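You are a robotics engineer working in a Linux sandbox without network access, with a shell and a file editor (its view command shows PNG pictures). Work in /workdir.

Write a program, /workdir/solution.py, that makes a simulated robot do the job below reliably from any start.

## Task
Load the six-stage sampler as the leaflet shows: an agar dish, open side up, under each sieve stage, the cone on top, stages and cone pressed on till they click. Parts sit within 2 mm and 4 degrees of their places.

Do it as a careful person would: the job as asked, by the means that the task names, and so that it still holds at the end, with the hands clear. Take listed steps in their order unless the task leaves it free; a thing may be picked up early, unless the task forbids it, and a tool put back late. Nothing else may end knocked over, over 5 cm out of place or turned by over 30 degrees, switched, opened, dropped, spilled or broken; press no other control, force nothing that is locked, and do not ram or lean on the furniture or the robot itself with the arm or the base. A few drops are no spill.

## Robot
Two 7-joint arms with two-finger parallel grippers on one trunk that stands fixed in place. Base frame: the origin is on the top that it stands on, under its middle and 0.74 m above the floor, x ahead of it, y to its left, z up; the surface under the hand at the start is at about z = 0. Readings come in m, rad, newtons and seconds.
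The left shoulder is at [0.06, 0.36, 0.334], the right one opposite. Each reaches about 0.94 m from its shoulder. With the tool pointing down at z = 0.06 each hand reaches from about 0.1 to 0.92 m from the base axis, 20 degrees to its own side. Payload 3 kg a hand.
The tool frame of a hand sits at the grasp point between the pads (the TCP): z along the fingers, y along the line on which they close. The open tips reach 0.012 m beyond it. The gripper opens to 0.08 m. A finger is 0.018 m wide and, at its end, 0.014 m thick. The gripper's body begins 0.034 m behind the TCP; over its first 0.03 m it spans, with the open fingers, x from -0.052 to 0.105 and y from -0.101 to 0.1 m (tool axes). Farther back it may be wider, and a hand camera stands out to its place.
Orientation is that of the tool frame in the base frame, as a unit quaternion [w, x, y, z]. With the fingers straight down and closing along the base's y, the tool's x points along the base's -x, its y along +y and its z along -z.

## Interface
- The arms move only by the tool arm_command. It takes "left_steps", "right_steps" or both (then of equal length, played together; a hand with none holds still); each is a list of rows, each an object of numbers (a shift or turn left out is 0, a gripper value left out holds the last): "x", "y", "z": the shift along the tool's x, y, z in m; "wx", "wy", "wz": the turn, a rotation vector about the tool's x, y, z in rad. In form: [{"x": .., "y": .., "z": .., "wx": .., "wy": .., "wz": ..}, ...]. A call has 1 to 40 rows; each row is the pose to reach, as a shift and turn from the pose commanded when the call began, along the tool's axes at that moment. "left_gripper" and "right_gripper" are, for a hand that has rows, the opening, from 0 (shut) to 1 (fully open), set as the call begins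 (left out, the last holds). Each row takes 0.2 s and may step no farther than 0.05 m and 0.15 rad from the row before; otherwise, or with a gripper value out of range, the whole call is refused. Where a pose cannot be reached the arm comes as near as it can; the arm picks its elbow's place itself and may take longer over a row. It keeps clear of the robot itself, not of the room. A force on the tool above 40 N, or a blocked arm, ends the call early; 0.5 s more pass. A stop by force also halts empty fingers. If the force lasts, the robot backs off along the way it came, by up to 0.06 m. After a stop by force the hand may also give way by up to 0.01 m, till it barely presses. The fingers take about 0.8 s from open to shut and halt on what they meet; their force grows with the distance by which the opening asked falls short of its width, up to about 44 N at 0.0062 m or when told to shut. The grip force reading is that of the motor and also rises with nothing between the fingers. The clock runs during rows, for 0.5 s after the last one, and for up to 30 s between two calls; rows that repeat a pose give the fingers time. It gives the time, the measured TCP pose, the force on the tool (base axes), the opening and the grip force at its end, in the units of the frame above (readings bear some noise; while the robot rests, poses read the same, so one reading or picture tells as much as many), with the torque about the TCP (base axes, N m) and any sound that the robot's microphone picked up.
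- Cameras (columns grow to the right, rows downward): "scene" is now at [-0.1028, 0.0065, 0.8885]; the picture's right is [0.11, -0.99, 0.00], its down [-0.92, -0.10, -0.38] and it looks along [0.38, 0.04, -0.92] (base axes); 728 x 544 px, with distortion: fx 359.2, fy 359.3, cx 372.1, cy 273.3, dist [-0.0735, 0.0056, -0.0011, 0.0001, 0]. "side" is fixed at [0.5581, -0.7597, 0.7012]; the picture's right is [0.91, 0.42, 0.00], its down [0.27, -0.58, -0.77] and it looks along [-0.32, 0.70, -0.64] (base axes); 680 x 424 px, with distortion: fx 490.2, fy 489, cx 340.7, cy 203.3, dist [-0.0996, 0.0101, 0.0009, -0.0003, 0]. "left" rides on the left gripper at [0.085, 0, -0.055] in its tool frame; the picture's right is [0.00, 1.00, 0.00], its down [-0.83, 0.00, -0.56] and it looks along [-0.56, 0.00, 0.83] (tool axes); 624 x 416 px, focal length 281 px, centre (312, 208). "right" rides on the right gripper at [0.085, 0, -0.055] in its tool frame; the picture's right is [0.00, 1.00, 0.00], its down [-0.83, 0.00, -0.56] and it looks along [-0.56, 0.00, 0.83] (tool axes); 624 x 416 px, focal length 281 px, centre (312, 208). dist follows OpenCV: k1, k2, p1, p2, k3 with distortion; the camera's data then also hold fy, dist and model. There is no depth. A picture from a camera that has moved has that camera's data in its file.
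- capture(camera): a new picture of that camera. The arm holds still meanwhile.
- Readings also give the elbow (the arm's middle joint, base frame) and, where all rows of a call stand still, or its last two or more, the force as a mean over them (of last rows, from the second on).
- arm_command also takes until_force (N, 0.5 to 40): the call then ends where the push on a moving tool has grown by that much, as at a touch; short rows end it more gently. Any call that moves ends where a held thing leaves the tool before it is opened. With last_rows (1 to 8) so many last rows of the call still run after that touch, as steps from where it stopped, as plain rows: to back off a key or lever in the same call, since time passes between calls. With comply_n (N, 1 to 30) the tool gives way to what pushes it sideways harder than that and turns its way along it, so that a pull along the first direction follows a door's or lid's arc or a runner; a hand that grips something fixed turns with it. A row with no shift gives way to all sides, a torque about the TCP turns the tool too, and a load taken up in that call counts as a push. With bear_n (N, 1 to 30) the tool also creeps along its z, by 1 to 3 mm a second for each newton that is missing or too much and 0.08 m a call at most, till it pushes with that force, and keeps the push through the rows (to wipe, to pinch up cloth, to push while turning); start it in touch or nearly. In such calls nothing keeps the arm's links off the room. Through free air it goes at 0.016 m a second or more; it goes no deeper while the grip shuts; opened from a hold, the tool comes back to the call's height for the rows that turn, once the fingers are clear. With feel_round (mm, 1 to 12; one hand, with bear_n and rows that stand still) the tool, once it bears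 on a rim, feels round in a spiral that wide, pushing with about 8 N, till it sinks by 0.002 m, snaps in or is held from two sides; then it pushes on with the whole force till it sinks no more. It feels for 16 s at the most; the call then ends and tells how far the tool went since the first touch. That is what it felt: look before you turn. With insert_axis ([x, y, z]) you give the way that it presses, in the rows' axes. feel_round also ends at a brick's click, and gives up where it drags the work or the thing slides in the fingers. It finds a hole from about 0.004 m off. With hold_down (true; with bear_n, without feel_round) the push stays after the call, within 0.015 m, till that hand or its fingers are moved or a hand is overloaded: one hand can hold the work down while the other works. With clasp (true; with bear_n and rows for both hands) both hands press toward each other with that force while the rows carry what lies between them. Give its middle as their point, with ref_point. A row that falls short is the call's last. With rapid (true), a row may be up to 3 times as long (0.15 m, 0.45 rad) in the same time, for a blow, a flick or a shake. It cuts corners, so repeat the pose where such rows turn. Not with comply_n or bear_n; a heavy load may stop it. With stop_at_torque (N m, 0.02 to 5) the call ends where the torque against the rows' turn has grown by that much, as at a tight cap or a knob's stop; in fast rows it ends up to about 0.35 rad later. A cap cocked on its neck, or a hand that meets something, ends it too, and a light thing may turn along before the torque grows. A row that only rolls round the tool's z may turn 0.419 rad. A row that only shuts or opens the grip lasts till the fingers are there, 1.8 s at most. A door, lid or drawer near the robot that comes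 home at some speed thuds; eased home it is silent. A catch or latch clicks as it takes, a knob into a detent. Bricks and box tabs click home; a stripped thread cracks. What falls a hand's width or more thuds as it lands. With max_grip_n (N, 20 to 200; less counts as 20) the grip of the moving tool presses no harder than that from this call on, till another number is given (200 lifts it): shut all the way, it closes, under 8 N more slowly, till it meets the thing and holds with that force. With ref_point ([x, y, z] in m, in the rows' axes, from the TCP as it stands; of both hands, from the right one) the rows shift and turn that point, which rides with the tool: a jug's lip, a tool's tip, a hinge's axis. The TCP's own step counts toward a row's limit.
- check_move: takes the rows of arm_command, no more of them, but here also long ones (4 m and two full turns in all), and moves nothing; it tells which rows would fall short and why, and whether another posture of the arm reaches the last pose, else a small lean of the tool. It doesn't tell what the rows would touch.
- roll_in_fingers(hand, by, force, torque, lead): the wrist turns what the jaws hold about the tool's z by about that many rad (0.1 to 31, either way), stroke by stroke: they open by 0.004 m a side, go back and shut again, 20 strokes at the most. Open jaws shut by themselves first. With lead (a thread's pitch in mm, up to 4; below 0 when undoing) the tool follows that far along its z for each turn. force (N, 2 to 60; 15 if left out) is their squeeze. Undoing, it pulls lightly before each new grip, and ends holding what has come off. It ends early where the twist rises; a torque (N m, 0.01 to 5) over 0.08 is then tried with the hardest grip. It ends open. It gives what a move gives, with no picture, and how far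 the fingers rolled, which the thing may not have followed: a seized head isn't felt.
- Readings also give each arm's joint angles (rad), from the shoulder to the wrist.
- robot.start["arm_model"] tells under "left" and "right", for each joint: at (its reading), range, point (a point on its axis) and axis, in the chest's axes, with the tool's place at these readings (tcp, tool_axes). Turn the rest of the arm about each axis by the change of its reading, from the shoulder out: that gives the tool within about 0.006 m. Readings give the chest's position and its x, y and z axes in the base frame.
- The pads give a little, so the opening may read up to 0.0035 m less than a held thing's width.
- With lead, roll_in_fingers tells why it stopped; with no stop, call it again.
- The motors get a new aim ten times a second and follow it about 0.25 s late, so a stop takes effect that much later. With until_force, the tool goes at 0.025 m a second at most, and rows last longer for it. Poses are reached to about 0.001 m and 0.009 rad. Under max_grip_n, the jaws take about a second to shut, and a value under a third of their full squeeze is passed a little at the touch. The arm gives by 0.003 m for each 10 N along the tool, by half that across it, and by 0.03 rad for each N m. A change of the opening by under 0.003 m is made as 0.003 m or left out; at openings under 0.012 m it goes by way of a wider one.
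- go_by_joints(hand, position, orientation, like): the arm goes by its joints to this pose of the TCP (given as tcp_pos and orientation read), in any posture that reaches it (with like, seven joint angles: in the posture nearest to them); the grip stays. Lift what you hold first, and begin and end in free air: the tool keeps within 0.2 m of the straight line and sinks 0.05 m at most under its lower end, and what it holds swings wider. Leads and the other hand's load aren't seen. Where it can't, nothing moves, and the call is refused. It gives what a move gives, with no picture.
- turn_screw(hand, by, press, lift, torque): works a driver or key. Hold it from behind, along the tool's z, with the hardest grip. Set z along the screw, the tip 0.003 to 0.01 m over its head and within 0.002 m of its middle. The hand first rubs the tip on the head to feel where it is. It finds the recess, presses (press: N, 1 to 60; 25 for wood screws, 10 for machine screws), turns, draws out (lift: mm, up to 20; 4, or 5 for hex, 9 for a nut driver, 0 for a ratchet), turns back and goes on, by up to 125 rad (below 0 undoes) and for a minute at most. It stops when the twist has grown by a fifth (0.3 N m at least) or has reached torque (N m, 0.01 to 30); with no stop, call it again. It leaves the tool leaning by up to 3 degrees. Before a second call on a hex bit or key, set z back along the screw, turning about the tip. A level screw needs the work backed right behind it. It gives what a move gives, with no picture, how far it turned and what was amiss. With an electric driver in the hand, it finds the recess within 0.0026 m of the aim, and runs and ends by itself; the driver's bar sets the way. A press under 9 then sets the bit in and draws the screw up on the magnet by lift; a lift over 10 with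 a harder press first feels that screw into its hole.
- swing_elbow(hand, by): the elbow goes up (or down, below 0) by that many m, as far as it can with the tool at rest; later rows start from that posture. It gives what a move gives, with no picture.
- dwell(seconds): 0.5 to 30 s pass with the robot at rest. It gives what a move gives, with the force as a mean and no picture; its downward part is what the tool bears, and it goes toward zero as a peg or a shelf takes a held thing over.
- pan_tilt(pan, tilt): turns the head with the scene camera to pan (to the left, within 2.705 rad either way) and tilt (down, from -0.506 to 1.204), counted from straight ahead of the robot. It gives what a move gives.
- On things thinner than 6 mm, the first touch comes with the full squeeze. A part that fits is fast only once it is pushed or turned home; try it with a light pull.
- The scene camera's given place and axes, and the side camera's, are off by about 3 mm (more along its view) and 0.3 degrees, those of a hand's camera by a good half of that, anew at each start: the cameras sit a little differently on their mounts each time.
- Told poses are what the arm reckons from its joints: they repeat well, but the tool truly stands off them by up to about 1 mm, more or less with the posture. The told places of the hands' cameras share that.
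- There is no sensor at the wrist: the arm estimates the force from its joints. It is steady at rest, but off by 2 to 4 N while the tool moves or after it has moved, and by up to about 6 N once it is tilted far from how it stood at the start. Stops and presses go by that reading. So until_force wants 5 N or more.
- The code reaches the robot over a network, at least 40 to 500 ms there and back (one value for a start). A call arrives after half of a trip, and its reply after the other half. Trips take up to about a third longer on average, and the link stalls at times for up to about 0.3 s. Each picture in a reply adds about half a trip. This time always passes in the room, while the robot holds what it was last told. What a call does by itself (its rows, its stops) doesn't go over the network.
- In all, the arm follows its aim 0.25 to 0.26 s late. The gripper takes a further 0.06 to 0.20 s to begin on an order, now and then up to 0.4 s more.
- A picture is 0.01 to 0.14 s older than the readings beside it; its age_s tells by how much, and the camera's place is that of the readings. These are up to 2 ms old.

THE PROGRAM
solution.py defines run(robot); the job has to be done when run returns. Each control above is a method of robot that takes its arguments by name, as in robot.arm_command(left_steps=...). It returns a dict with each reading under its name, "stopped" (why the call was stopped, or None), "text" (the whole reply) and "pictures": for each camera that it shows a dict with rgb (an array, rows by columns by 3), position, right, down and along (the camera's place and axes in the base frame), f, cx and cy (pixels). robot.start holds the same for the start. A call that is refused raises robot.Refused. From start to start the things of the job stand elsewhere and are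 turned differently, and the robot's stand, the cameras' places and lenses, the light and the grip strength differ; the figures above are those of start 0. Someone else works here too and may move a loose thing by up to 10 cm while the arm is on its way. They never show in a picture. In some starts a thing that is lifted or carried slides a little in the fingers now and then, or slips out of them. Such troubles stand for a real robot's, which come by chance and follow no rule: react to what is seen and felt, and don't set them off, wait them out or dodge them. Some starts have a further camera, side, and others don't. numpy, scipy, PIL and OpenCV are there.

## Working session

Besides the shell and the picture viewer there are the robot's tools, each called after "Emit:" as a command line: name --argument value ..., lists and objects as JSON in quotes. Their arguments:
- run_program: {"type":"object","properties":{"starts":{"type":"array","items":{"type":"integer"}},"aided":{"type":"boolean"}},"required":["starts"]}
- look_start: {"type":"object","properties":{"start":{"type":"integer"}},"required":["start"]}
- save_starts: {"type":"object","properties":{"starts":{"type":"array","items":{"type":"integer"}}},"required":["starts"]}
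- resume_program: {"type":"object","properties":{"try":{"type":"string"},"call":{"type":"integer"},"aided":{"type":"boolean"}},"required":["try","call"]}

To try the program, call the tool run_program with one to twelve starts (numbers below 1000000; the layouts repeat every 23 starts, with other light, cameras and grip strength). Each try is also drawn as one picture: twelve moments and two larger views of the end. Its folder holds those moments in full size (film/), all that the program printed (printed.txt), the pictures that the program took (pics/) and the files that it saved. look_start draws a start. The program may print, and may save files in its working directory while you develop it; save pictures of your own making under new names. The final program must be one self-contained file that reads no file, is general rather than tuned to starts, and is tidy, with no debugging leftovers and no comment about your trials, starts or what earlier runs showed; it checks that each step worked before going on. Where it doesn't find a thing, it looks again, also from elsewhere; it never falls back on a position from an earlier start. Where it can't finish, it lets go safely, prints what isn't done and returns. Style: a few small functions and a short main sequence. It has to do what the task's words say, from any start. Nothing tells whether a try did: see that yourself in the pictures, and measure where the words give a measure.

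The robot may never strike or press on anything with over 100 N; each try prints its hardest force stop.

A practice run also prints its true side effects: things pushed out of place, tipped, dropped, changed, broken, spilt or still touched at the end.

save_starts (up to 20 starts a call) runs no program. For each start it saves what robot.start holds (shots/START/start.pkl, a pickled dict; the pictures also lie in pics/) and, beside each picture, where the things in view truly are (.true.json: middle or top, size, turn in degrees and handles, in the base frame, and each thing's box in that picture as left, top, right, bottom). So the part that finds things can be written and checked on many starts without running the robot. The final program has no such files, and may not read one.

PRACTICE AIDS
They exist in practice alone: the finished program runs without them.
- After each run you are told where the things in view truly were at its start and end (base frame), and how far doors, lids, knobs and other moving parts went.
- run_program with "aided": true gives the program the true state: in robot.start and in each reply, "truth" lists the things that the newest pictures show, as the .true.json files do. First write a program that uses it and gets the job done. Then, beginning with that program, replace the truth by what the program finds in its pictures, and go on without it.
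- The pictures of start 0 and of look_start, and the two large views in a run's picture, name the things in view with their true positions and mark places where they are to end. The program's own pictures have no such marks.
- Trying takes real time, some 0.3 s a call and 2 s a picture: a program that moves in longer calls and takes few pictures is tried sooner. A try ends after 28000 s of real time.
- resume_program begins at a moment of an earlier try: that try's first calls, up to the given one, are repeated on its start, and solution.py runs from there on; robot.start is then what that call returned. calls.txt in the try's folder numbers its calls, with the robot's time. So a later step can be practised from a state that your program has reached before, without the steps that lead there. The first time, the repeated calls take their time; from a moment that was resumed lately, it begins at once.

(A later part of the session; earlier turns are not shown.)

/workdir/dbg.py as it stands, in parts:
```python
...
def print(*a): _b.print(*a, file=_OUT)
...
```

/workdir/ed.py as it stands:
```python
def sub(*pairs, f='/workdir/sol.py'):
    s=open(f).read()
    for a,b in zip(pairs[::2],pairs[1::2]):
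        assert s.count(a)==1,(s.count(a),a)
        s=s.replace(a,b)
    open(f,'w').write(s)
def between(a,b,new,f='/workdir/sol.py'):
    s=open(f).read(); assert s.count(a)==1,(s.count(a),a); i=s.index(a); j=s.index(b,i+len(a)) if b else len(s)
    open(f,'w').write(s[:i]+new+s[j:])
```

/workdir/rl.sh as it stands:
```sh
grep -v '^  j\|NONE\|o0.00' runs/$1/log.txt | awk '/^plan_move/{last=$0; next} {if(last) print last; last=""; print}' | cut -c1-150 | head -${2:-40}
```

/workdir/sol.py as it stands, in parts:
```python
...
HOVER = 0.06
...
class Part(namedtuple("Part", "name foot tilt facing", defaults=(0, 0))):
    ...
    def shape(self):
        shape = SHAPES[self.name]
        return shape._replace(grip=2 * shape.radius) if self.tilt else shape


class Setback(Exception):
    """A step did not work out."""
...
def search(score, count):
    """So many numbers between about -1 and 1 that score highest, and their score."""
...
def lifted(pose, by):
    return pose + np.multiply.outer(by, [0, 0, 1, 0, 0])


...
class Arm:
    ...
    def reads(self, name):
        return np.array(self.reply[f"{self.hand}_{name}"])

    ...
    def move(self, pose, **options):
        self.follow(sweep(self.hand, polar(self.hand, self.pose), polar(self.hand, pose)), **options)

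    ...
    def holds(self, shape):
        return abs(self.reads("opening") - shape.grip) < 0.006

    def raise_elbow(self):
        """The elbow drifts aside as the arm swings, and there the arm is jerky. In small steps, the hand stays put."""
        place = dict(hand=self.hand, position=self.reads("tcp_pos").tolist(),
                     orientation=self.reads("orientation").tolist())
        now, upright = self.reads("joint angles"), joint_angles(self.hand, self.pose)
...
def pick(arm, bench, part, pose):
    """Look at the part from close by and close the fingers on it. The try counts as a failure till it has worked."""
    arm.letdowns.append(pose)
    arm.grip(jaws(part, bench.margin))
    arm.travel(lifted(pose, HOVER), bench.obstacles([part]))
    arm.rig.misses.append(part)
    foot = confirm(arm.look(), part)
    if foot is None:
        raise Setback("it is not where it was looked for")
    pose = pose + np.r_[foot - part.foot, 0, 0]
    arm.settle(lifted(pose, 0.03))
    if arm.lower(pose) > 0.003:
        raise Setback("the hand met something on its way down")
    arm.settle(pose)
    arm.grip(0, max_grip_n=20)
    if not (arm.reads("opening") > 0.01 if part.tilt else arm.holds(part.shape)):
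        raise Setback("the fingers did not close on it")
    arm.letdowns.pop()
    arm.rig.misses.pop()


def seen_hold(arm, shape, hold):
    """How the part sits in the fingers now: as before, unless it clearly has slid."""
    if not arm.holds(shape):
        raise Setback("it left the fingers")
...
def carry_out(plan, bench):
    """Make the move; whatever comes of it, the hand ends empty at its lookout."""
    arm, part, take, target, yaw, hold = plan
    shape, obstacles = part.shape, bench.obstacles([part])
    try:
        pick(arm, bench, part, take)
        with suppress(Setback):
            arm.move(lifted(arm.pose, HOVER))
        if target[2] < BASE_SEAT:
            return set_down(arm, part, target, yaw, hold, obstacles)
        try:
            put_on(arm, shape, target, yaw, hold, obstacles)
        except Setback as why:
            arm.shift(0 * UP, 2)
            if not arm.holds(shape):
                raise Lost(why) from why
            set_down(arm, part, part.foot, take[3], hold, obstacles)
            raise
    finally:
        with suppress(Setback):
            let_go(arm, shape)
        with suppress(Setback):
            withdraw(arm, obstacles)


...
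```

View /workdir/v/a.png

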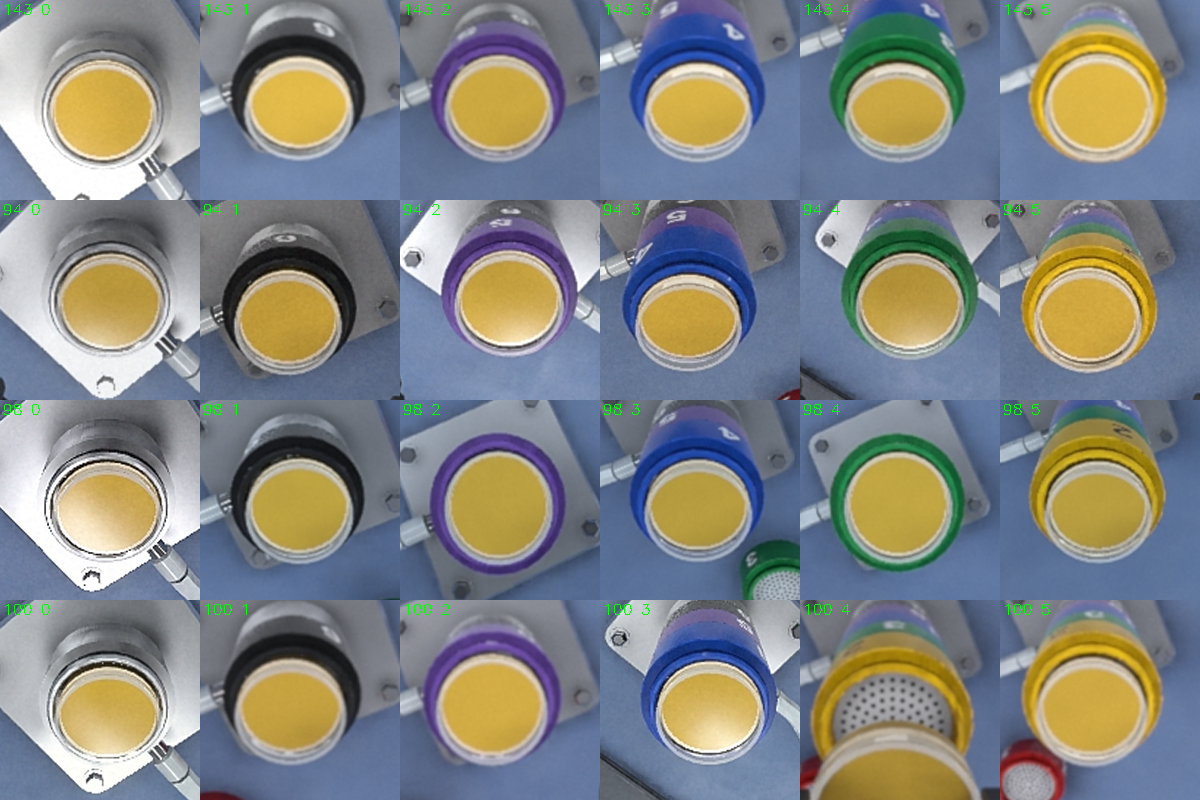

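```bash
cd /workdir && grep 'plan_move dish' runs/058_start97/log.txt | grep -v NONE | tail -6 | cut -c1-100; grep -v 'arm_command$\|capture$\|check_move$\|go_by_joints$' runs/057_start93/calls.txt | head; cat runs/057_start93/printed.txt runs/057_start100/printed.txt
```

```text
plan_move dish [184.39  68.74   0.  ] right twist 0.00 lean 0.15 to [303.74 191.69  58.  ]
plan_move dish [380.88  -9.64   4.  ] left twist -0.75 lean 0.3 to [302.94 192.64  58.  ]
plan_move dish [98.06 69.48  0.  ] right twist -1.50 lean 0.45 to [303.74 191.69  82.  ]
plan_move dish [513.48  42.4    0.  ] right twist -0.15 lean 0.0 to [303.74 191.69 106.  ]
plan_move dish [502.63 -34.59   0.  ] right twist -0.60 lean 0.0 to [303.74 191.69 130.  ]
plan_move dish [619.95 -30.46   0.  ] left twist 1.42 lean 0.38625000000000004 to [302.94 192.64 154
1 1.2 s pan_tilt
The sampler is loaded.
Another try with the black part: the hand met something on its way down.
Another try with the black part: it left the fingers.
Another try with the black part: it is not where it was looked for.
Another try with the blue part: the left arm did not arrive (stopped in row 6 (left hand): the held thing left the tool; the commanded pose is now the measured one).
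Another try with the blue part: it is not where it was looked for.
The sampler is loaded.
```

Emit:
run_program --starts '[93,100]' --aided true

```text
start 93: the program ran to its end; ended at 744 s after 570 calls; force stops 0; side effects: none; picture: runs/059_start93/film.png
truly, at the start (base frame, m): small agar dish middle [0.359, -0.075, 0.007], turned -112.0 degrees; small agar dish middle [0.429, -0.252, 0.007], turned 160.0 degrees; small agar dish middle [0.534, -0.135, 0.007], turned -92.0 degrees; small agar dish middle [0.322, -0.277, 0.011], turned 78.0 degrees; small agar dish middle [0.278, -0.163, 0.011], turned -140.0 degrees; small agar dish middle [0.107, -0.164, 0.007], turned -3.0 degrees; sieve stage middle [0.435, 0.358, 0.015], turned -111.0 degrees; sieve stage middle [0.14, 0.113, 0.015], turned 175.0 degrees; sieve stage middle [0.209, 0.45, 0.015], turned 158.0 degrees; sieve stage middle [0.265, 0.188, 0.015], turned -152.0 degrees; sieve stage middle [0.359, 0.043, 0.015], turned 118.0 degrees; sieve stage middle [0.302, 0.332, 0.015], turned -179.0 degrees; inlet cone middle [0.392, 0.222, 0.026], turned -9.0 degrees; leaflet middle [0.597, 0.178, 0.133], turned -91.0 degrees; dish tray middle [0.294, -0.256, 0.005], turned -95.0 degrees
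truly, at the end (base frame, m): small agar dish middle [0.249, 0.005, 0.041], turned -59.0 degrees; small agar dish middle [0.249, 0.004, 0.137], turned 114.0 degrees; small agar dish middle [0.249, 0.004, 0.161], turned -64.0 degrees; small agar dish middle [0.248, 0.005, 0.113], turned 148.0 degrees; small agar dish middle [0.248, 0.004, 0.065], turned -154.0 degrees; small agar dish middle [0.249, 0.004, 0.089], turned -7.0 degrees; sieve stage middle [0.248, 0.004, 0.049], turned -164.0 degrees; sieve stage middle [0.248, 0.004, 0.073], turned 157.0 degrees; sieve stage middle [0.248, 0.004, 0.097], turned 5.0 degrees; sieve stage middle [0.248, 0.004, 0.121], turned -158.0 degrees; sieve stage middle [0.248, 0.004, 0.145], turned 127.0 degrees; sieve stage middle [0.248, 0.004, 0.17], turned 126.0 degrees; inlet cone middle [0.248, 0.004, 0.205], turned -51.0 degrees
Another try with the blue part: the hand met something on its way down.
The sampler is loaded.
END [('t', 1, 0), ('c', 1, 0)] 13 [1. 1.]

start 100: the program ran to its end; ended at 984 s after 710 calls; force stops 0; side effects: none; picture: runs/059_start100/film.png
truly, at the start (base frame, m): small agar dish middle [0.286, -0.17, 0.011], turned 144.0 degrees; small agar dish middle [0.246, -0.019, 0.007], turned -2.0 degrees; small agar dish middle [0.41, -0.048, 0.007], turned -38.0 degrees; small agar dish middle [0.498, 0.045, 0.007], turned -3.0 degrees; small agar dish middle [0.33, -0.404, 0.007], turned 173.0 degrees; small agar dish middle [0.479, -0.186, 0.007], turned -119.0 degrees; sieve stage middle [0.259, 0.353, 0.015], turned -8.0 degrees; sieve stage middle [0.516, 0.27, 0.015], turned -139.0 degrees; sieve stage middle [0.355, 0.389, 0.015], turned -105.0 degrees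; sieve stage middle [0.328, 0.257, 0.015], turned 119.0 degrees; sieve stage middle [0.491, 0.115, 0.015], turned -96.0 degrees; sieve stage middle [0.394, 0.132, 0.015], turned 15.0 degrees; inlet cone middle [0.465, 0.367, 0.026], turned 24.0 degrees; leaflet middle [0.664, 0.119, 0.133], turned -99.0 degrees; dish tray middle [0.337, -0.209, 0.005], turned -96.0 degrees
truly, at the end (base frame, m): small agar dish middle [0.294, 0.052, 0.113], turned 98.0 degrees; small agar dish middle [0.293, 0.052, 0.041], turned 61.0 degrees; small agar dish middle [0.293, 0.051, 0.065], turned -49.0 degrees; small agar dish middle [0.293, 0.052, 0.089], turned -63.0 degrees; small agar dish middle [0.293, 0.051, 0.137], turned -22.0 degrees; sieve stage middle [0.293, 0.052, 0.049], turned -47.0 degrees; sieve stage middle [0.293, 0.052, 0.073], turned 179.0 degrees; sieve stage middle [0.293, 0.052, 0.097], turned -179.0 degrees; sieve stage middle [0.293, 0.052, 0.121], turned 88.0 degrees; sieve stage middle [0.293, 0.052, 0.145], turned -118.0 degrees; sieve stage middle [0.293, 0.052, 0.17], turned -46.0 degrees; inlet cone middle [0.293, 0.052, 0.205], turned -30.0 degrees; dish tray middle [0.337, -0.209, 0.005], turned -96.0 degrees
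Another try with the black part: the hand met something on its way down.
Another try with the black part: it left the fingers.
Another try with the black part: it is not where it was looked for.
Another try with the blue part: it left the fingers.
Another try with the blue part: it is not where it was looked for.
Another try with the red part: it left the fingers.
Another try with the red part: it is not where it was looked for.
The sampler is loaded.
END [('t', 1, 0), ('c', 1, 0)] 12 [1. 1.]
```

```bash
cd /workdir && sh rl.sh 059_start93 900 | grep -B6 -A4 'met something' | head -24; echo; sh rl.sh 059_start100 900 | grep -B5 -A3 'Another' | head -70; grep -h 'F\[' runs/059_start93/log.txt | python -c "
import sys,re,numpy as np
L=[(np.linalg.norm([float(x) for x in re.search(r'F\[(.*?)\]',l)[1].split()]),l[:120].rstrip()) for l in sys.stdin]
for x in sorted(L)[-5:]: print(x)"; diff <(awk '{print $4}' runs/057_start93/calls.txt | uniq -c | awk '$1>14') <(awk '{print $4}' runs/059_start93/calls.txt | uniq -c| awk '$1>14') -y
```

```text
  c234 t306.9 left [ 107.7 -164.2   19.7] F[ 2.1  3.6 -0.2] o0.0393 q3 0.489  | 
  fit seen_hold pic239 d[-0.21  0.41  0.52] turn 0.1 sc 1.80 true-fit [ 0.82 -0.3  -0.91] tilt 1
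  fit seen_hold pic239 d[-0.27  0.52  0.62] turn 0.0 sc 1.80 true-fit [ 0.88 -0.42 -1.01] tilt 1
plan_move blue [209.43 449.28   0.  ] left twist -0.00 lean 0.72 to [248.38   4.65  82.  ]
  fit confirm pic260 d[ 8.92 -5.55  0.  ] turn 0.0 sc 1.58 true-fit [ 5.65 -4.73  0.  ] tilt 0
  c264 t342.2 left [220.3 445.   44.5] F[4.1 0.8 1.7] o0.0653 q3 -0.147 row 6 (left hand): the force on the tool changed by as much as was asked;  | 
Another try with the blue part: the hand met something on its way down.
plan_move blue [265.27 410.17   0.  ] left twist 1.34 lean 0.72 to [248.38   4.65  82.  ]
  fit confirm pic277 d[ 0.06 -0.14  0.  ] turn 0.0 sc 1.61 true-fit [-0.33 -0.02  0.  ] tilt 0
  c280 t362.1 left [265.4 411.9  20.2] F[1.9 1.3 0.7] o0.0546 q3 -0.171  | 
  fit seen_hold pic285 d[ 0.21 -0.4  -1.25] turn 1.3 sc 1.75 true-fit [0.11 0.56 0.61] tilt 1

  c98 t130.1 left [245.  -21.3  19.8] F[-0.6  0.6  1.9] o0.0384 q3 0.387  | 
  fit seen_hold pic103 d[-0.8   0.79  0.59] turn 0.7 sc 1.68 true-fit [-0.08  0.2   0.22] tilt 0
  fit seen_hold pic103 d[-1.    0.98  0.89] turn 0.7 sc 1.69 true-fit [ 0.12  0.   -0.08] tilt 0
plan_move black [260.26 351.06   0.  ] right twist -1.35 lean 0.15 to [293.32  51.71  34.  ]
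  fit confirm pic126 d[-1.72  1.99  0.  ] turn 0.0 sc 1.82 true-fit [ 0.46 -0.05  0.  ] tilt 0
Another try with the black part: the hand met something on its way down.
plan_move black [260.16 351.43   0.  ] left twist 1.04 lean 0.6 to [293.26  51.27  34.  ]
  fit confirm pic146 d[-0.68  1.27  0.  ] turn 0.0 sc 2.00 true-fit [-0.48  0.3   0.  ] tilt 0
  c155 t205.9 left [260.9 354.2  19.7] F[1.2 0.3 2.9] o0.0546 q3 0.035  | 
  c156 t207.4 left [260.4 354.3  79.5] F[1.7 0.5 3.6] o0.0422 q3 -0.024 row 2 (left hand): the held thing left the tool; the commanded pose is now | 
!! seen_hold it left the fingers
Another try with the black part: it left the fingers.
plan_move black [293.29  51.49  36.  ] right twist -0.30 lean 0.0 to [293.32  51.71  34.  ]
  fit confirm pic175 d[ -8.22 -14.08   0.  ] turn 0.0 sc 0.85 true-fit [ 7.93 14.59 -2.  ] tilt 0
Another try with the black part: it is not where it was looked for.
plan_move black [258.7  348.17   0.  ] left twist -0.15 lean 0.6 to [293.26  51.27  34.  ]
  fit confirm pic188 d[-1.21  1.63  0.  ] turn 0.0 sc 1.94 true-fit [-0.49  0.2   0.  ] tilt 0
  c192 t260.2 left [259.4 349.7  20.5] F[1.8 0.3 3.6] o0.0546 q3 0.101  | 
--
plan_move blue [356.5  389.19   0.  ] left twist 0.30 lean 0.3 to [293.26  51.27  82.  ]
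  fit confirm pic329 d[-0.79 -0.08  0.  ] turn 0.0 sc 1.65 true-fit [-0.7  -0.11  0.  ] tilt 0
  c332 t458.6 left [356.3 389.5  19.1] F[2.8 0.5 2.6] o0.0546 q3 0.028  | 
  c333 t460.2 left [356.4 388.9  78.2] F[ 2.  -0.1  1.4] o0.0353 q3 -0.002 row 2 (left hand): the held thing left the tool; the commanded pose is now 
!! seen_hold it left the fingers
Another try with the blue part: it left the fingers.
plan_move blue [293.29  51.49  84.  ] left twist -0.00 lean 0.0 to [293.26  51.27  82.  ]
  fit confirm pic350 d[-7.04 16.44  0.  ] turn 0.0 sc 0.97 true-fit [  6.75 -15.92 -26.  ] tilt 0
Another try with the blue part: it is not where it was looked for.
plan_move blue [354.94 393.03   0.  ] left twist 0.30 lean 0.3 to [293.26  51.27  82.  ]
  fit confirm pic363 d[-0.9  -0.19  0.  ] turn 0.0 sc 1.69 true-fit [-0.04  0.16  0.  ] tilt 0
  c369 t509.6 left [355.3 393.1  19.1] F[2.6 0.4 4. ] o0.0542 q3 -0.023  | 
--
plan_move red [395.58 132.31   0.  ] left twist -1.05 lean 0.15 to [293.26  51.27 154.  ]
  fit confirm pic593 d[-1.42  0.12  0.  ] turn 0.0 sc 1.86 true-fit [-0.16 -0.42  0.  ] tilt 0
  c598 t826.4 left [393.8 131.9  18.7] F[2.  0.6 1.3] o0.0549 q3 0.176  | 
  c599 t828.1 left [394.4 132.6  78.3] F[ 1.8 -0.8  1.5] o0.0285 q3 0.328 row 2 (left hand): the held thing left the tool; the commanded pose is now |
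!! seen_hold it left the fingers
Another try with the red part: it left the fingers.
plan_move red [293.29  51.49 156.  ] right twist 1.50 lean 0.0 to [293.32  51.71 154.  ]
  fit confirm pic617 d[ 15.5  -10.24   0.  ] turn 0.0 sc 0.91 true-fit [-15.79  10.75 -25.  ] tilt 0
Another try with the red part: it is not where it was looked for.
plan_move red [424.45 116.05   0.  ] left twist 0.75 lean 0.15 to [293.26  51.27 154.  ]
  fit confirm pic630 d[-1.55 -0.44  0.  ] turn 0.0 sc 1.93 true-fit [0.1  0.39 0.  ] tilt 0
  c634 t882.0 left [423.2 115.6  18.5] F[ 1.7 -1.3  2.2] o0.0546 q3 0.248  | 
(np.float64(17.988051589874875), '  c304 t393.1 left [248.1   3.5 121.4] F[-0.2  3.2 17.7] o0.0 q3 0.054  | snap')
(np.float64(18.253766734567417), '  c303 t392.1 left [248.1   3.2 122.6] F[-0.6  4.  17.8] o0.0 q3 0.054  |')
(np.float64(18.493512375965796), '  c447 t585.0 right [248.6   5.6 167.9] F[-0.6 -2.6 18.3] o0.0 q3 0.063  |')
(np.float64(18.792285651298513), '  c515 t673.7 left [248.3   4.4 194.1] F[ 0.1  3.3 18.5] o0.0 q3 0.314  |')
(np.float64(21.905478766737787), '  c516 t674.7 left [247.9   4.4 193.2] F[-1.   5.8 21.1] o0.0 q3 0.314  | snap')
     26 check_move						     26 check_move
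     21 arm_command					      |	     18 arm_command
     20 arm_command					      <
     19 arm_command						     19 arm_command
     23 arm_command						     23 arm_command
     25 arm_command					      |	     23 arm_command
     22 arm_command					      |	     21 arm_command
     26 arm_command					      |	     19 arm_command
							      >	     24 arm_command
```

```bash
cd /workdir && python - <<'E'
from ed import *
sub('''        return abs(self.reads("opening") - shape.grip) < 0.006
''','''        return abs(self.reads("opening") - shape.grip) < 0.006

    def caught(self, part):
        """Whether the fingers have the part; a fallen one at any width."""
        return self.reads("opening") > 0.01 if part.tilt else self.holds(part.shape)
''',
'''    """Look at the part from close by and close the fingers on it. The try counts as a failure till it has worked."""''',
'''    """Look at the part from close by, grip it and lift it. The try counts as a failure till the grip has worked."""''',
'''    if not (arm.reads("opening") > 0.01 if part.tilt else arm.holds(part.shape)):''','''    if not arm.caught(part):''',
'''    arm.rig.misses.pop()
''','''    arm.rig.misses.pop()
    with suppress(Setback):
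        arm.move(lifted(arm.pose, HOVER))
    if not arm.caught(part):
        raise Setback("it slipped out as it was lifted")
''',
'''        pick(arm, bench, part, take)
        with suppress(Setback):
            arm.move(lifted(arm.pose, HOVER))
''','''        pick(arm, bench, part, take)
''')
E
awk 'length>120' sol.py; python -m pyflakes sol.py 2>&1 | head; cp sol.py solution.py; cp sol.py sol_v10.py; diff sol_v9.py sol.py | grep -c '^>'
```

```text
python3.13: No module named pyflakes
28
```

Emit:
run_program --starts '[115,116,117,118,119,189,121,122,123,124,125,126]'

```text
start 115: the program ran to its end; ended at 1425 s after 1001 calls; force stops 0; side effects: none; picture: runs/060_start115/film.png
truly, at the start (base frame, m): small agar dish middle [0.448, -0.236, 0.007], turned 49.0 degrees; small agar dish middle [0.304, -0.222, 0.011], turned 42.0 degrees; small agar dish middle [0.353, -0.066, 0.007], turned 83.0 degrees; small agar dish middle [0.282, -0.089, 0.007], turned 124.0 degrees; small agar dish middle [0.419, -0.134, 0.007], turned 15.0 degrees; small agar dish middle [0.166, -0.45, 0.007], turned -10.0 degrees; sieve stage middle [0.387, 0.303, 0.015], turned -7.0 degrees; sieve stage middle [0.191, 0.393, 0.015], turned -44.0 degrees; sieve stage middle [0.291, 0.393, 0.015], turned -162.0 degrees; sieve stage middle [0.192, 0.147, 0.015], turned -74.0 degrees; sieve stage middle [0.007, 0.207, 0.015], turned 27.0 degrees; sieve stage middle [0.361, 0.169, 0.015], turned -158.0 degrees; inlet cone middle [0.351, 0.065, 0.026], turned -91.0 degrees; leaflet middle [0.584, 0.122, 0.133], turned -88.0 degrees
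truly, at the end (base frame, m): small agar dish middle [0.448, -0.236, 0.007], turned 49.0 degrees; small agar dish middle [0.223, -0.002, 0.113], turned 60.0 degrees; small agar dish middle [0.224, -0.002, 0.065], turned 98.0 degrees; small agar dish middle [0.223, -0.003, 0.041], turned -169.0 degrees; small agar dish middle [0.224, -0.003, 0.089], turned 74.0 degrees; small agar dish middle [0.166, -0.45, 0.007], turned -10.0 degrees; sieve stage middle [0.224, -0.003, 0.049], turned 73.0 degrees; sieve stage middle [0.224, -0.003, 0.073], turned -123.0 degrees; sieve stage middle [0.224, -0.003, 0.097], turned 126.0 degrees; sieve stage middle [0.381, 0.34, 0.028], turned -8.0 degrees; sieve stage middle [0.007, 0.207, 0.015], turned 27.0 degrees; sieve stage middle [0.361, 0.17, 0.015], turned -158.0 degrees; inlet cone middle [0.351, 0.065, 0.026], turned -91.0 degrees; dish tray middle [0.312, -0.252, 0.005], turned -86.0 degrees
Another try with the black part: the left arm did not arrive (stopped in row 9 (left hand): the held thing left the tool; the commanded pose is now the measured one).
Another try with the black part: it is not where it was looked for.
Another try with the green part: it slipped out as it was lifted.
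Another try with the green part: the right arm did not arrive (stopped in row 3 (right hand): the held thing left the tool; the commanded pose is now the measured one).
Another try with the green part: it is not where it was looked for.
Another try with the green part: it is not where it was looked for.
Another try with the green part: the left arm did not arrive (stopped in row 1 (left hand): the held thing left the tool; the commanded pose is now the measured one).
Another try with the green part: the left arm did not arrive (stopped in row 5 (left hand): the held thing left the tool; the commanded pose is now the measured one).
Another try with the green part: it is not where it was looked for.
Not loaded: green, dish, yellow, dish, red, cone; it failed too often.

start 116: the program ran to its end; ended at 911 s after 624 calls; force stops 0; side effects: none; picture: runs/060_start116/film.png
truly, at the start (base frame, m): small agar dish middle [0.359, -0.075, 0.007], turned -112.0 degrees; small agar dish middle [0.429, -0.252, 0.007], turned 160.0 degrees; small agar dish middle [0.534, -0.135, 0.007], turned -92.0 degrees; small agar dish middle [0.322, -0.277, 0.011], turned 78.0 degrees; small agar dish middle [0.278, -0.163, 0.011], turned -140.0 degrees; small agar dish middle [0.107, -0.164, 0.007], turned -3.0 degrees; sieve stage middle [0.435, 0.358, 0.015], turned -111.0 degrees; sieve stage middle [0.14, 0.113, 0.015], turned 175.0 degrees; sieve stage middle [0.209, 0.45, 0.015], turned 158.0 degrees; sieve stage middle [0.265, 0.188, 0.015], turned -152.0 degrees; sieve stage middle [0.359, 0.043, 0.015], turned 118.0 degrees; sieve stage middle [0.302, 0.332, 0.015], turned -179.0 degrees; inlet cone middle [0.392, 0.222, 0.026], turned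 -9.0 degrees; leaflet middle [0.597, 0.178, 0.133], turned -91.0 degrees
truly, at the end (base frame, m): small agar dish middle [0.248, 0.005, 0.041], turned -50.0 degrees; small agar dish middle [0.247, 0.004, 0.137], turned -119.0 degrees; small agar dish middle [0.248, 0.005, 0.161], turned -65.0 degrees; small agar dish middle [0.248, 0.005, 0.113], turned 148.0 degrees; small agar dish middle [0.249, 0.005, 0.065], turned -163.0 degrees; small agar dish middle [0.248, 0.005, 0.089], turned -15.0 degrees; sieve stage middle [0.248, 0.004, 0.049], turned -164.0 degrees; sieve stage middle [0.248, 0.004, 0.073], turned 157.0 degrees; sieve stage middle [0.248, 0.004, 0.097], turned 65.0 degrees; sieve stage middle [0.248, 0.004, 0.121], turned -158.0 degrees; sieve stage middle [0.248, 0.004, 0.145], turned 127.0 degrees; sieve stage middle [0.248, 0.004, 0.169], turned 125.0 degrees; inlet cone middle [0.248, 0.004, 0.204], turned -49.0 degrees
Another try with the blue part: it left the fingers.
Another try with the blue part: it is not where it was looked for.
The sampler is loaded.

start 117: the program ran to its end; ended at 839 s after 634 calls; force stops 0; side effects: none; picture: runs/060_start117/film.png
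truly, at the start (base frame, m): small agar dish middle [0.101, 0.149, 0.007], turned 157.0 degrees; small agar dish middle [0.386, -0.173, 0.011], turned -48.0 degrees; small agar dish middle [0.308, -0.028, 0.011], turned 156.0 degrees; small agar dish middle [0.316, 0.288, 0.007], turned 159.0 degrees; small agar dish middle [0.424, 0.199, 0.007], turned 163.0 degrees; small agar dish middle [0.125, 0.073, 0.007], turned -37.0 degrees; sieve stage middle [0.259, 0.453, 0.015], turned 29.0 degrees; sieve stage middle [0.128, 0.249, 0.015], turned 98.0 degrees; sieve stage middle [0.222, 0.574, 0.015], turned 114.0 degrees; sieve stage middle [0.376, 0.442, 0.015], turned 131.0 degrees; sieve stage middle [0.34, 0.576, 0.015], turned -73.0 degrees; sieve stage middle [0.213, 0.363, 0.015], turned -96.0 degrees; inlet cone middle [0.428, 0.314, 0.026], turned -96.0 degrees; leaflet middle [0.588, 0.346, 0.133], turned -82.0 degrees
truly, at the end (base frame, m): small agar dish middle [0.248, 0.166, 0.065], turned -161.0 degrees; small agar dish middle [0.248, 0.166, 0.162], turned -76.0 degrees; small agar dish middle [0.248, 0.166, 0.137], turned -167.0 degrees; small agar dish middle [0.247, 0.167, 0.041], turned 129.0 degrees; small agar dish middle [0.248, 0.166, 0.113], turned 177.0 degrees; small agar dish middle [0.248, 0.166, 0.089], turned -48.0 degrees; sieve stage middle [0.248, 0.166, 0.049], turned -23.0 degrees; sieve stage middle [0.248, 0.166, 0.073], turned 122.0 degrees; sieve stage middle [0.248, 0.166, 0.097], turned 25.0 degrees; sieve stage middle [0.248, 0.166, 0.121], turned 37.0 degrees; sieve stage middle [0.248, 0.166, 0.146], turned -157.0 degrees; sieve stage middle [0.248, 0.166, 0.17], turned -143.0 degrees; inlet cone middle [0.248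, 0.166, 0.205], turned -135.0 degrees; leaflet middle [0.588, 0.346, 0.133], turned -82.0 degrees
The sampler is loaded.

start 118: the program ran to its end; ended at 793 s after 604 calls; force stops 0; side effects: none; picture: runs/060_start118/film.png
truly, at the start (base frame, m): small agar dish middle [0.328, -0.077, 0.007], turned -72.0 degrees; small agar dish middle [0.513, -0.246, 0.007], turned 5.0 degrees; small agar dish middle [0.186, -0.107, 0.007], turned -125.0 degrees; small agar dish middle [0.399, -0.262, 0.011], turned 174.0 degrees; small agar dish middle [0.482, -0.136, 0.007], turned 109.0 degrees; small agar dish middle [0.325, -0.315, 0.011], turned 22.0 degrees; sieve stage middle [0.399, 0.361, 0.015], turned 116.0 degrees; sieve stage middle [0.216, 0.141, 0.015], turned -165.0 degrees; sieve stage middle [0.207, 0.287, 0.015], turned 161.0 degrees; sieve stage middle [0.426, 0.224, 0.015], turned 146.0 degrees; sieve stage middle [0.432, 0.082, 0.015], turned 170.0 degrees; sieve stage middle [0.303, 0.227, 0.015], turned -67.0 degrees; inlet cone middle [0.512, 0.045, 0.026], turned 107.0 degrees; leaflet middle [0.672, 0.071, 0.133], turned -92.0 degrees; dish tray middle [0.359, -0.255, 0.005], turned -93.0 degrees
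truly, at the end (base frame, m): small agar dish middle [0.303, 0.003, 0.041], turned -18.0 degrees; small agar dish middle [0.302, 0.004, 0.161], turned -24.0 degrees; small agar dish middle [0.303, 0.003, 0.065], turned -106.0 degrees; small agar dish middle [0.303, 0.004, 0.113], turned 146.0 degrees; small agar dish middle [0.302, 0.004, 0.089], turned 145.0 degrees; small agar dish middle [0.303, 0.003, 0.137], turned 69.0 degrees; sieve stage middle [0.303, 0.003, 0.049], turned 60.0 degrees; sieve stage middle [0.303, 0.003, 0.073], turned -119.0 degrees; sieve stage middle [0.303, 0.003, 0.097], turned 94.0 degrees; sieve stage middle [0.303, 0.003, 0.121], turned 112.0 degrees; sieve stage middle [0.303, 0.003, 0.145], turned 108.0 degrees; sieve stage middle [0.303, 0.003, 0.17], turned -95.0 degrees; inlet cone middle [0.303, 0.003, 0.205], turned 86.0 degrees; dish tray middle [0.359, -0.255, 0.005], turned -93.0 degrees
Another try with the purple part: it is not where it was looked for.
The sampler is loaded.

start 119: the program ran to its end; ended at 786 s after 589 calls; force stops 0; side effects: none; picture: runs/060_start119/film.png
truly, at the start (base frame, m): small agar dish middle [0.344, 0.149, 0.007], turned -119.0 degrees; small agar dish middle [0.391, -0.258, 0.011], turned 69.0 degrees; small agar dish middle [0.122, -0.227, 0.007], turned 107.0 degrees; small agar dish middle [0.414, 0.081, 0.007], turned -10.0 degrees; small agar dish middle [0.472, -0.256, 0.011], turned -83.0 degrees; small agar dish middle [0.371, -0.075, 0.007], turned 157.0 degrees; sieve stage middle [0.447, 0.43, 0.015], turned -78.0 degrees; sieve stage middle [0.202, 0.047, 0.015], turned -59.0 degrees; sieve stage middle [0.196, 0.282, 0.015],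 turned -34.0 degrees; sieve stage middle [0.322, 0.424, 0.015], turned -55.0 degrees; sieve stage middle [0.315, 0.237, 0.015], turned -24.0 degrees; sieve stage middle [0.261, 0.138, 0.015], turned -76.0 degrees; inlet cone middle [0.409, 0.272, 0.026], turned -91.0 degrees; leaflet middle [0.637, 0.245, 0.133], turned -88.0 degrees; dish tray middle [0.404, -0.272, 0.005], turned -103.0 degrees
truly, at the end (base frame, m): small agar dish middle [0.301, 0.017, 0.089], turned -106.0 degrees; small agar dish middle [0.301, 0.017, 0.113], turned 58.0 degrees; small agar dish middle [0.301, 0.017, 0.065], turned -14.0 degrees; small agar dish middle [0.3, 0.017, 0.162], turned -6.0 degrees; small agar dish middle [0.301, 0.018, 0.041], turned 112.0 degrees; sieve stage middle [0.3, 0.017, 0.049], turned -126.0 degrees; sieve stage middle [0.3, 0.017, 0.073], turned -20.0 degrees; sieve stage middle [0.3, 0.017, 0.097], turned -35.0 degrees; sieve stage middle [0.3, 0.017, 0.121], turned 152.0 degrees; sieve stage middle [0.3, 0.017, 0.146], turned -24.0 degrees; sieve stage middle [0.3, 0.017, 0.17], turned -86.0 degrees; inlet cone middle [0.3, 0.017, 0.205], turned -131.0 degrees; dish tray middle [0.404, -0.272, 0.005], turned -103.0 degrees
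Another try with the green part: it is not where it was looked for.
The sampler is loaded.

start 189: the program ran to its end; ended at 826 s after 606 calls; force stops 0; side effects: none; picture: runs/060_start189/film.png
truly, at the start (base frame, m): small agar dish middle [0.278, 0.319, 0.007], turned -110.0 degrees; small agar dish middle [0.383, -0.008, 0.011], turned 177.0 degrees; small agar dish middle [0.188, 0.07, 0.007], turned 49.0 degrees; small agar dish middle [0.515, 0.044, 0.007], turned -38.0 degrees; small agar dish middle [0.621, -0.028, 0.007], turned 123.0 degrees; small agar dish middle [0.505, -0.033, 0.007], turned -176.0 degrees; sieve stage middle [0.44, 0.406, 0.015], turned -22.0 degrees; sieve stage middle [0.416, 0.09, 0.015], turned 1.0 degrees; sieve stage middle [0.474, 0.569, 0.015], turned 126.0 degrees; sieve stage middle [0.244, 0.619, 0.015], turned 18.0 degrees; sieve stage middle [0.338, 0.509, 0.015], turned -154.0 degrees; sieve stage middle [0.257, 0.405, 0.015], turned -155.0 degrees; inlet cone middle [0.497, 0.287, 0.026], turned -109.0 degrees; leaflet middle [0.668, 0.294, 0.133], turned -92.0 degrees
truly, at the end (base frame, m): small agar dish middle [0.303, 0.192, 0.041], turned -108.0 degrees; small agar dish middle [0.303, 0.192, 0.089], turned 170.0 degrees; small agar dish middle [0.303, 0.192, 0.065], turned 42.0 degrees; small agar dish middle [0.303, 0.192, 0.113], turned 4.0 degrees; small agar dish middle [0.304, 0.193, 0.161], turned 145.0 degrees; small agar dish middle [0.303, 0.193, 0.137], turned -102.0 degrees; sieve stage middle [0.303, 0.192, 0.049], turned -46.0 degrees; sieve stage middle [0.303, 0.192, 0.073], turned 3.0 degrees; sieve stage middle [0.303, 0.192, 0.097], turned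 63.0 degrees; sieve stage middle [0.303, 0.192, 0.121], turned -71.0 degrees; sieve stage middle [0.303, 0.192, 0.145], turned 143.0 degrees; sieve stage middle [0.303, 0.192, 0.169], turned 157.0 degrees; inlet cone middle [0.303, 0.192, 0.204], turned -135.0 degrees
The sampler is loaded.

start 121: the program ran to its end; ended at 890 s after 653 calls; force stops 0; side effects: none; picture: runs/060_start121/film.png
truly, at the start (base frame, m): small agar dish middle [0.371, 0.016, 0.007], turned 132.0 degrees; small agar dish middle [0.335, -0.22, 0.011], turned -86.0 degrees; small agar dish middle [0.242, -0.131, 0.011], turned -89.0 degrees; small agar dish middle [0.431, -0.152, 0.007], turned 173.0 degrees; small agar dish middle [0.157, 0.012, 0.007], turned -35.0 degrees; small agar dish middle [0.445, -0.263, 0.007], turned -147.0 degrees; sieve stage middle [0.249, 0.525, 0.015], turned 109.0 degrees; sieve stage middle [0.157, 0.261, 0.015], turned 127.0 degrees; sieve stage middle [0.467, 0.408, 0.015], turned 0.0 degrees; sieve stage middle [0.279, 0.244, 0.015], turned -97.0 degrees; sieve stage middle [0.357, 0.519, 0.015], turned 149.0 degrees; sieve stage middle [0.172, 0.156, 0.015], turned 4.0 degrees; inlet cone middle [0.474, 0.177, 0.026], turned 28.0 degrees; leaflet middle [0.65, 0.236, 0.133], turned -92.0 degrees
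truly, at the end (base frame, m): small agar dish middle [0.284, 0.118, 0.041], turned 142.0 degrees; small agar dish middle [0.285, 0.117, 0.137], turned -13.0 degrees; small agar dish middle [0.285, 0.117, 0.089], turned -25.0 degrees; small agar dish middle [0.285, 0.118, 0.113], turned -143.0 degrees; small agar dish middle [0.284, 0.117, 0.065], turned -29.0 degrees; small agar dish middle [0.285, 0.117, 0.162], turned -79.0 degrees; sieve stage middle [0.285, 0.117, 0.049], turned 21.0 degrees; sieve stage middle [0.285, 0.117, 0.073], turned 118.0 degrees; sieve stage middle [0.285, 0.117, 0.097], turned -55.0 degrees; sieve stage middle [0.285, 0.117, 0.121], turned -94.0 degrees; sieve stage middle [0.285, 0.117, 0.146], turned 74.0 degrees; sieve stage middle [0.285, 0.117, 0.17], turned -4.0 degrees; inlet cone middle [0.285, 0.117, 0.205], turned 4.0 degrees
The sampler is loaded.

start 122: the program ran to its end; ended at 888 s after 589 calls; force stops 0; side effects: none; picture: runs/060_start122/film.png
truly, at the start (base frame, m): small agar dish middle [0.142, -0.128, 0.007], turned 158.0 degrees; small agar dish middle [0.248, -0.058, 0.007], turned -27.0 degrees; small agar dish middle [0.153, -0.217, 0.007], turned 155.0 degrees; small agar dish middle [0.304, -0.149, 0.011], turned 81.0 degrees; small agar dish middle [0.316, -0.253, 0.011], turned -10.0 degrees; small agar dish middle [0.416, -0.285, 0.011], turned -89.0 degrees; sieve stage middle [0.483, 0.506, 0.015], turned -157.0 degrees; sieve stage middle [0.457, 0.414, 0.015], turned 94.0 degrees; sieve stage middle [0.376, 0.188, 0.015], turned -108.0 degrees; sieve stage middle [0.543, 0.395, 0.015], turned 41.0 degrees; sieve stage middle [0.467, 0.222, 0.015], turned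 -109.0 degrees; sieve stage middle [0.532, 0.302, 0.015], turned -169.0 degrees; inlet cone middle [0.442, 0.078, 0.026], turned -134.0 degrees; dish tray middle [0.368, -0.175, 0.005], turned -101.0 degrees; leaflet middle [0.7, 0.207, 0.133], turned -100.0 degrees
truly, at the end (base frame, m): small agar dish middle [0.314, 0.064, 0.089], turned -171.0 degrees; small agar dish middle [0.315, 0.064, 0.041], turned -70.0 degrees; small agar dish middle [0.315, 0.063, 0.137], turned -165.0 degrees; small agar dish middle [0.315, 0.064, 0.065], turned 151.0 degrees; small agar dish middle [0.315, 0.064, 0.113], turned -24.0 degrees; small agar dish middle [0.314, 0.064, 0.161], turned -60.0 degrees; sieve stage middle [0.315, 0.064, 0.049], turned 123.0 degrees; sieve stage middle [0.315, 0.064, 0.073], turned 37.0 degrees; sieve stage middle [0.315, 0.064, 0.097], turned -52.0 degrees; sieve stage middle [0.315, 0.064, 0.121], turned -39.0 degrees; sieve stage middle [0.315, 0.064, 0.145], turned -114.0 degrees; sieve stage middle [0.315, 0.064, 0.169], turned 148.0 degrees; inlet cone middle [0.315, 0.064, 0.204], turned 137.0 degrees
The sampler is loaded.

start 123: the program ran to its end; ended at 917 s after 694 calls; force stops 0; side effects: none; picture: runs/060_start123/film.png
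truly, at the start (base frame, m): small agar dish middle [0.286, -0.17, 0.011], turned 144.0 degrees; small agar dish middle [0.246, -0.019, 0.007], turned -2.0 degrees; small agar dish middle [0.41, -0.048, 0.007], turned -38.0 degrees; small agar dish middle [0.498, 0.045, 0.007], turned -3.0 degrees; small agar dish middle [0.33, -0.404, 0.007], turned 173.0 degrees; small agar dish middle [0.479, -0.186, 0.007], turned -119.0 degrees; sieve stage middle [0.259, 0.353, 0.015], turned -8.0 degrees; sieve stage middle [0.516, 0.27, 0.015], turned -139.0 degrees; sieve stage middle [0.355, 0.389, 0.015], turned -105.0 degrees; sieve stage middle [0.328, 0.257, 0.015], turned 119.0 degrees; sieve stage middle [0.491, 0.115, 0.015], turned -96.0 degrees; sieve stage middle [0.394, 0.132, 0.015], turned 15.0 degrees; inlet cone middle [0.465, 0.367, 0.026], turned 24.0 degrees; leaflet middle [0.664, 0.119, 0.133], turned -99.0 degrees; dish tray middle [0.337, -0.209, 0.005], turned -96.0 degrees
truly, at the end (base frame, m): small agar dish middle [0.293, 0.051, 0.113], turned 98.0 degrees; small agar dish middle [0.292, 0.052, 0.041], turned 53.0 degrees; small agar dish middle [0.293, 0.052, 0.065], turned -63.0 degrees; small agar dish middle [0.293, 0.052, 0.089], turned -72.0 degrees; small agar dish middle [0.292, 0.051, 0.162], turned -97.0 degrees; small agar dish middle [0.293, 0.051, 0.137], turned -30.0 degrees; sieve stage middle [0.293, 0.052, 0.049], turned 13.0 degrees; sieve stage middle [0.293, 0.052, 0.073], turned -178.0 degrees; sieve stage middle [0.293, 0.052, 0.097], turned 135.0 degrees; sieve stage middle [0.293, 0.052, 0.121], turned 88.0 degrees; sieve stage middle [0.293, 0.052, 0.146], turned -120.0 degrees; sieve stage middle [0.293,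 0.052, 0.17], turned 57.0 degrees; inlet cone middle [0.293, 0.052, 0.205], turned -47.0 degrees; dish tray middle [0.337, -0.209, 0.005], turned -96.0 degrees
Another try with the blue part: it slipped out as it was lifted.
Another try with the blue part: it is not where it was looked for.
Another try with the yellow part: it slipped out as it was lifted.
Another try with the dish part: the right arm did not arrive (stopped in row 7 (right hand): the held thing left the tool; the commanded pose is now the measured one).
Another try with the dish part: it is not where it was looked for.
Another try with the dish part: the right arm did not arrive (stopped in row 4 (right hand): the held thing left the tool; the commanded pose is now the measured one).
Another try with the dish part: the fingers did not close on it.
The sampler is loaded.

start 124: the program ran to its end; ended at 886 s after 723 calls; force stops 0; side effects: none; picture: runs/060_start124/film.png
truly, at the start (base frame, m): small agar dish middle [0.271, -0.418, 0.007], turned -174.0 degrees; small agar dish middle [0.478, 0.092, 0.007], turned -148.0 degrees; small agar dish middle [0.467, -0.063, 0.007], turned -164.0 degrees; small agar dish middle [0.189, -0.169, 0.007], turned 139.0 degrees; small agar dish middle [0.293, -0.212, 0.011], turned -18.0 degrees; small agar dish middle [0.148, -0.27, 0.007], turned 164.0 degrees; sieve stage middle [0.428, 0.314, 0.015], turned 172.0 degrees; sieve stage middle [0.328, 0.346, 0.015], turned 67.0 degrees; sieve stage middle [0.506, 0.414, 0.015], turned -88.0 degrees; sieve stage middle [0.215, 0.308, 0.015], turned -175.0 degrees; sieve stage middle [0.397, 0.233, 0.015], turned -86.0 degrees; sieve stage middle [0.367, 0.094, 0.015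], turned 128.0 degrees; inlet cone middle [0.166, 0.206, 0.026], turned 93.0 degrees; leaflet middle [0.633, 0.143, 0.133], turned -90.0 degrees; dish tray middle [0.333, -0.204, 0.005], turned -91.0 degrees
truly, at the end (base frame, m): small agar dish middle [0.27, 0.053, 0.137], turned -95.0 degrees; small agar dish middle [0.27, 0.053, 0.041], turned -172.0 degrees; small agar dish middle [0.269, 0.053, 0.065], turned -129.0 degrees; small agar dish middle [0.269, 0.054, 0.089], turned 116.0 degrees; small agar dish middle [0.269, 0.053, 0.113], turned -39.0 degrees; small agar dish middle [0.268, 0.053, 0.161], turned 77.0 degrees; sieve stage middle [0.269, 0.053, 0.049], turned 115.0 degrees; sieve stage middle [0.269, 0.053, 0.073], turned 14.0 degrees; sieve stage middle [0.269, 0.053, 0.097], turned -139.0 degrees; sieve stage middle [0.269, 0.053, 0.121], turned 131.0 degrees; sieve stage middle [0.269, 0.053, 0.145], turned -119.0 degrees; sieve stage middle [0.269, 0.053, 0.169], turned 152.0 degrees; inlet cone middle [0.269, 0.053, 0.205], turned 163.0 degrees; dish tray middle [0.333, -0.204, 0.005], turned -91.0 degrees
Another try with the dish part: the fingers did not close on it.
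Another try with the red part: the left arm did not arrive (stopped in row 13 (left hand): the held thing left the tool; the commanded pose is now the measured one).
Another try with the red part: it is not where it was looked for.
The sampler is loaded.

start 125: the program ran to its end; ended at 888 s after 627 calls; force stops 0; side effects: none; picture: runs/060_start125/film.png
truly, at the start (base frame, m): small agar dish middle [0.257, -0.121, 0.011], turned 12.0 degrees; small agar dish middle [0.439, 0.177, 0.007], turned 25.0 degrees; small agar dish middle [0.361, -0.345, 0.007], turned 3.0 degrees; small agar dish middle [0.243, -0.201, 0.011], turned -45.0 degrees; small agar dish middle [0.44, -0.18, 0.007], turned -31.0 degrees; small agar dish middle [0.458, -0.096, 0.007], turned 81.0 degrees; sieve stage middle [0.39, 0.307, 0.015], turned -172.0 degrees; sieve stage middle [0.174, 0.234, 0.015], turned -52.0 degrees; sieve stage middle [0.44, 0.566, 0.015], turned -173.0 degrees; sieve stage middle [0.1, 0.553, 0.015], turned -121.0 degrees; sieve stage middle [0.451, 0.427, 0.015], turned -159.0 degrees; sieve stage middle [0.319, 0.417, 0.015], turned -88.0 degrees; inlet cone middle [0.355, 0.075, 0.026], turned -148.0 degrees; leaflet middle [0.603, 0.324, 0.133], turned -92.0 degrees; dish tray middle [0.312, -0.131, 0.005], turned -91.0 degrees
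truly, at the end (base frame, m): small agar dish middle [0.245, 0.126, 0.065], turned 82.0 degrees; small agar dish middle [0.245, 0.124, 0.041], turned 3.0 degrees; small agar dish middle [0.245, 0.124, 0.161], turned 57.0 degrees; small agar dish middle [0.246, 0.125, 0.113], turned 25.0 degrees; small agar dish middle [0.245, 0.125, 0.137], turned 111.0 degrees; small agar dish middle [0.245, 0.124, 0.089], turned 169.0 degrees; sieve stage middle [0.245, 0.125, 0.049], turned 137.0 degrees; sieve stage middle [0.245, 0.125, 0.073], turned 25.0 degrees; sieve stage middle [0.245, 0.125, 0.097], turned 108.0 degrees; sieve stage middle [0.245, 0.125, 0.121], turned 110.0 degrees; sieve stage middle [0.245, 0.125, 0.145], turned 139.0 degrees; sieve stage middle [0.245, 0.125, 0.17], turned -153.0 degrees; inlet cone middle [0.245, 0.125, 0.205], turned -138.0 degrees; leaflet middle [0.603, 0.324, 0.133], turned -92.0 degrees
Another try with the dish part: the left arm did not arrive (stopped in row 13 (left hand): the held thing left the tool; the commanded pose is now the measured one).
Another try with the dish part: it is not where it was looked for.
The sampler is loaded.

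start 126: the program ran to its end; ended at 1199 s after 927 calls; force stops 0; side effects: none; picture: runs/060_start126/film.png
truly, at the start (base frame, m): small agar dish middle [0.403, 0.012, 0.007], turned -148.0 degrees; small agar dish middle [0.117, 0.001, 0.007], turned 45.0 degrees; small agar dish middle [0.499, -0.185, 0.007], turned -73.0 degrees; small agar dish middle [0.33, -0.14, 0.011], turned -86.0 degrees; small agar dish middle [0.379, -0.243, 0.011], turned -91.0 degrees; small agar dish middle [0.416, -0.366, 0.007], turned 159.0 degrees; sieve stage middle [0.468, 0.308, 0.015], turned 91.0 degrees; sieve stage middle [0.37, 0.176, 0.015], turned -63.0 degrees; sieve stage middle [0.379, 0.288, 0.015], turned -85.0 degrees; sieve stage middle [0.47, 0.183, 0.015], turned -170.0 degrees; sieve stage middle [0.201, 0.219, 0.015], turned -122.0 degrees; sieve stage middle [0.183, 0.1, 0.015], turned -116.0 degrees; inlet cone middle [0.234, 0.341, 0.026], turned -164.0 degrees; leaflet middle [0.649, 0.168, 0.133], turned -86.0 degrees; dish tray middle [0.361, -0.18, 0.005], turned -93.0 degrees
truly, at the end (base frame, m): small agar dish middle [0.305, 0.079, 0.041], turned -109.0 degrees; small agar dish middle [0.305, 0.078, 0.113], turned 58.0 degrees; small agar dish middle [0.305, 0.077, 0.089], turned -17.0 degrees; small agar dish middle [0.305, 0.079, 0.137], turned -110.0 degrees; small agar dish middle [0.305, 0.078, 0.162], turned 168.0 degrees; sieve stage middle [0.305, 0.078, 0.049], turned 46.0 degrees; sieve stage middle [0.305, 0.078, 0.073], turned -28.0 degrees; sieve stage middle [0.305, 0.078, 0.097], turned -122.0 degrees; sieve stage middle [0.305, 0.078, 0.121], turned -152.0 degrees; sieve stage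 middle [0.305, 0.078, 0.146], turned -164.0 degrees; sieve stage middle [0.305, 0.078, 0.17], turned -164.0 degrees; inlet cone middle [0.305, 0.078, 0.205], turned 155.0 degrees
Another try with the green part: it slipped out as it was lifted.
Another try with the green part: the left arm did not arrive (stopped in row 12 (left hand): the held thing left the tool; the commanded pose is now the measured one).
The sampler is loaded.
```

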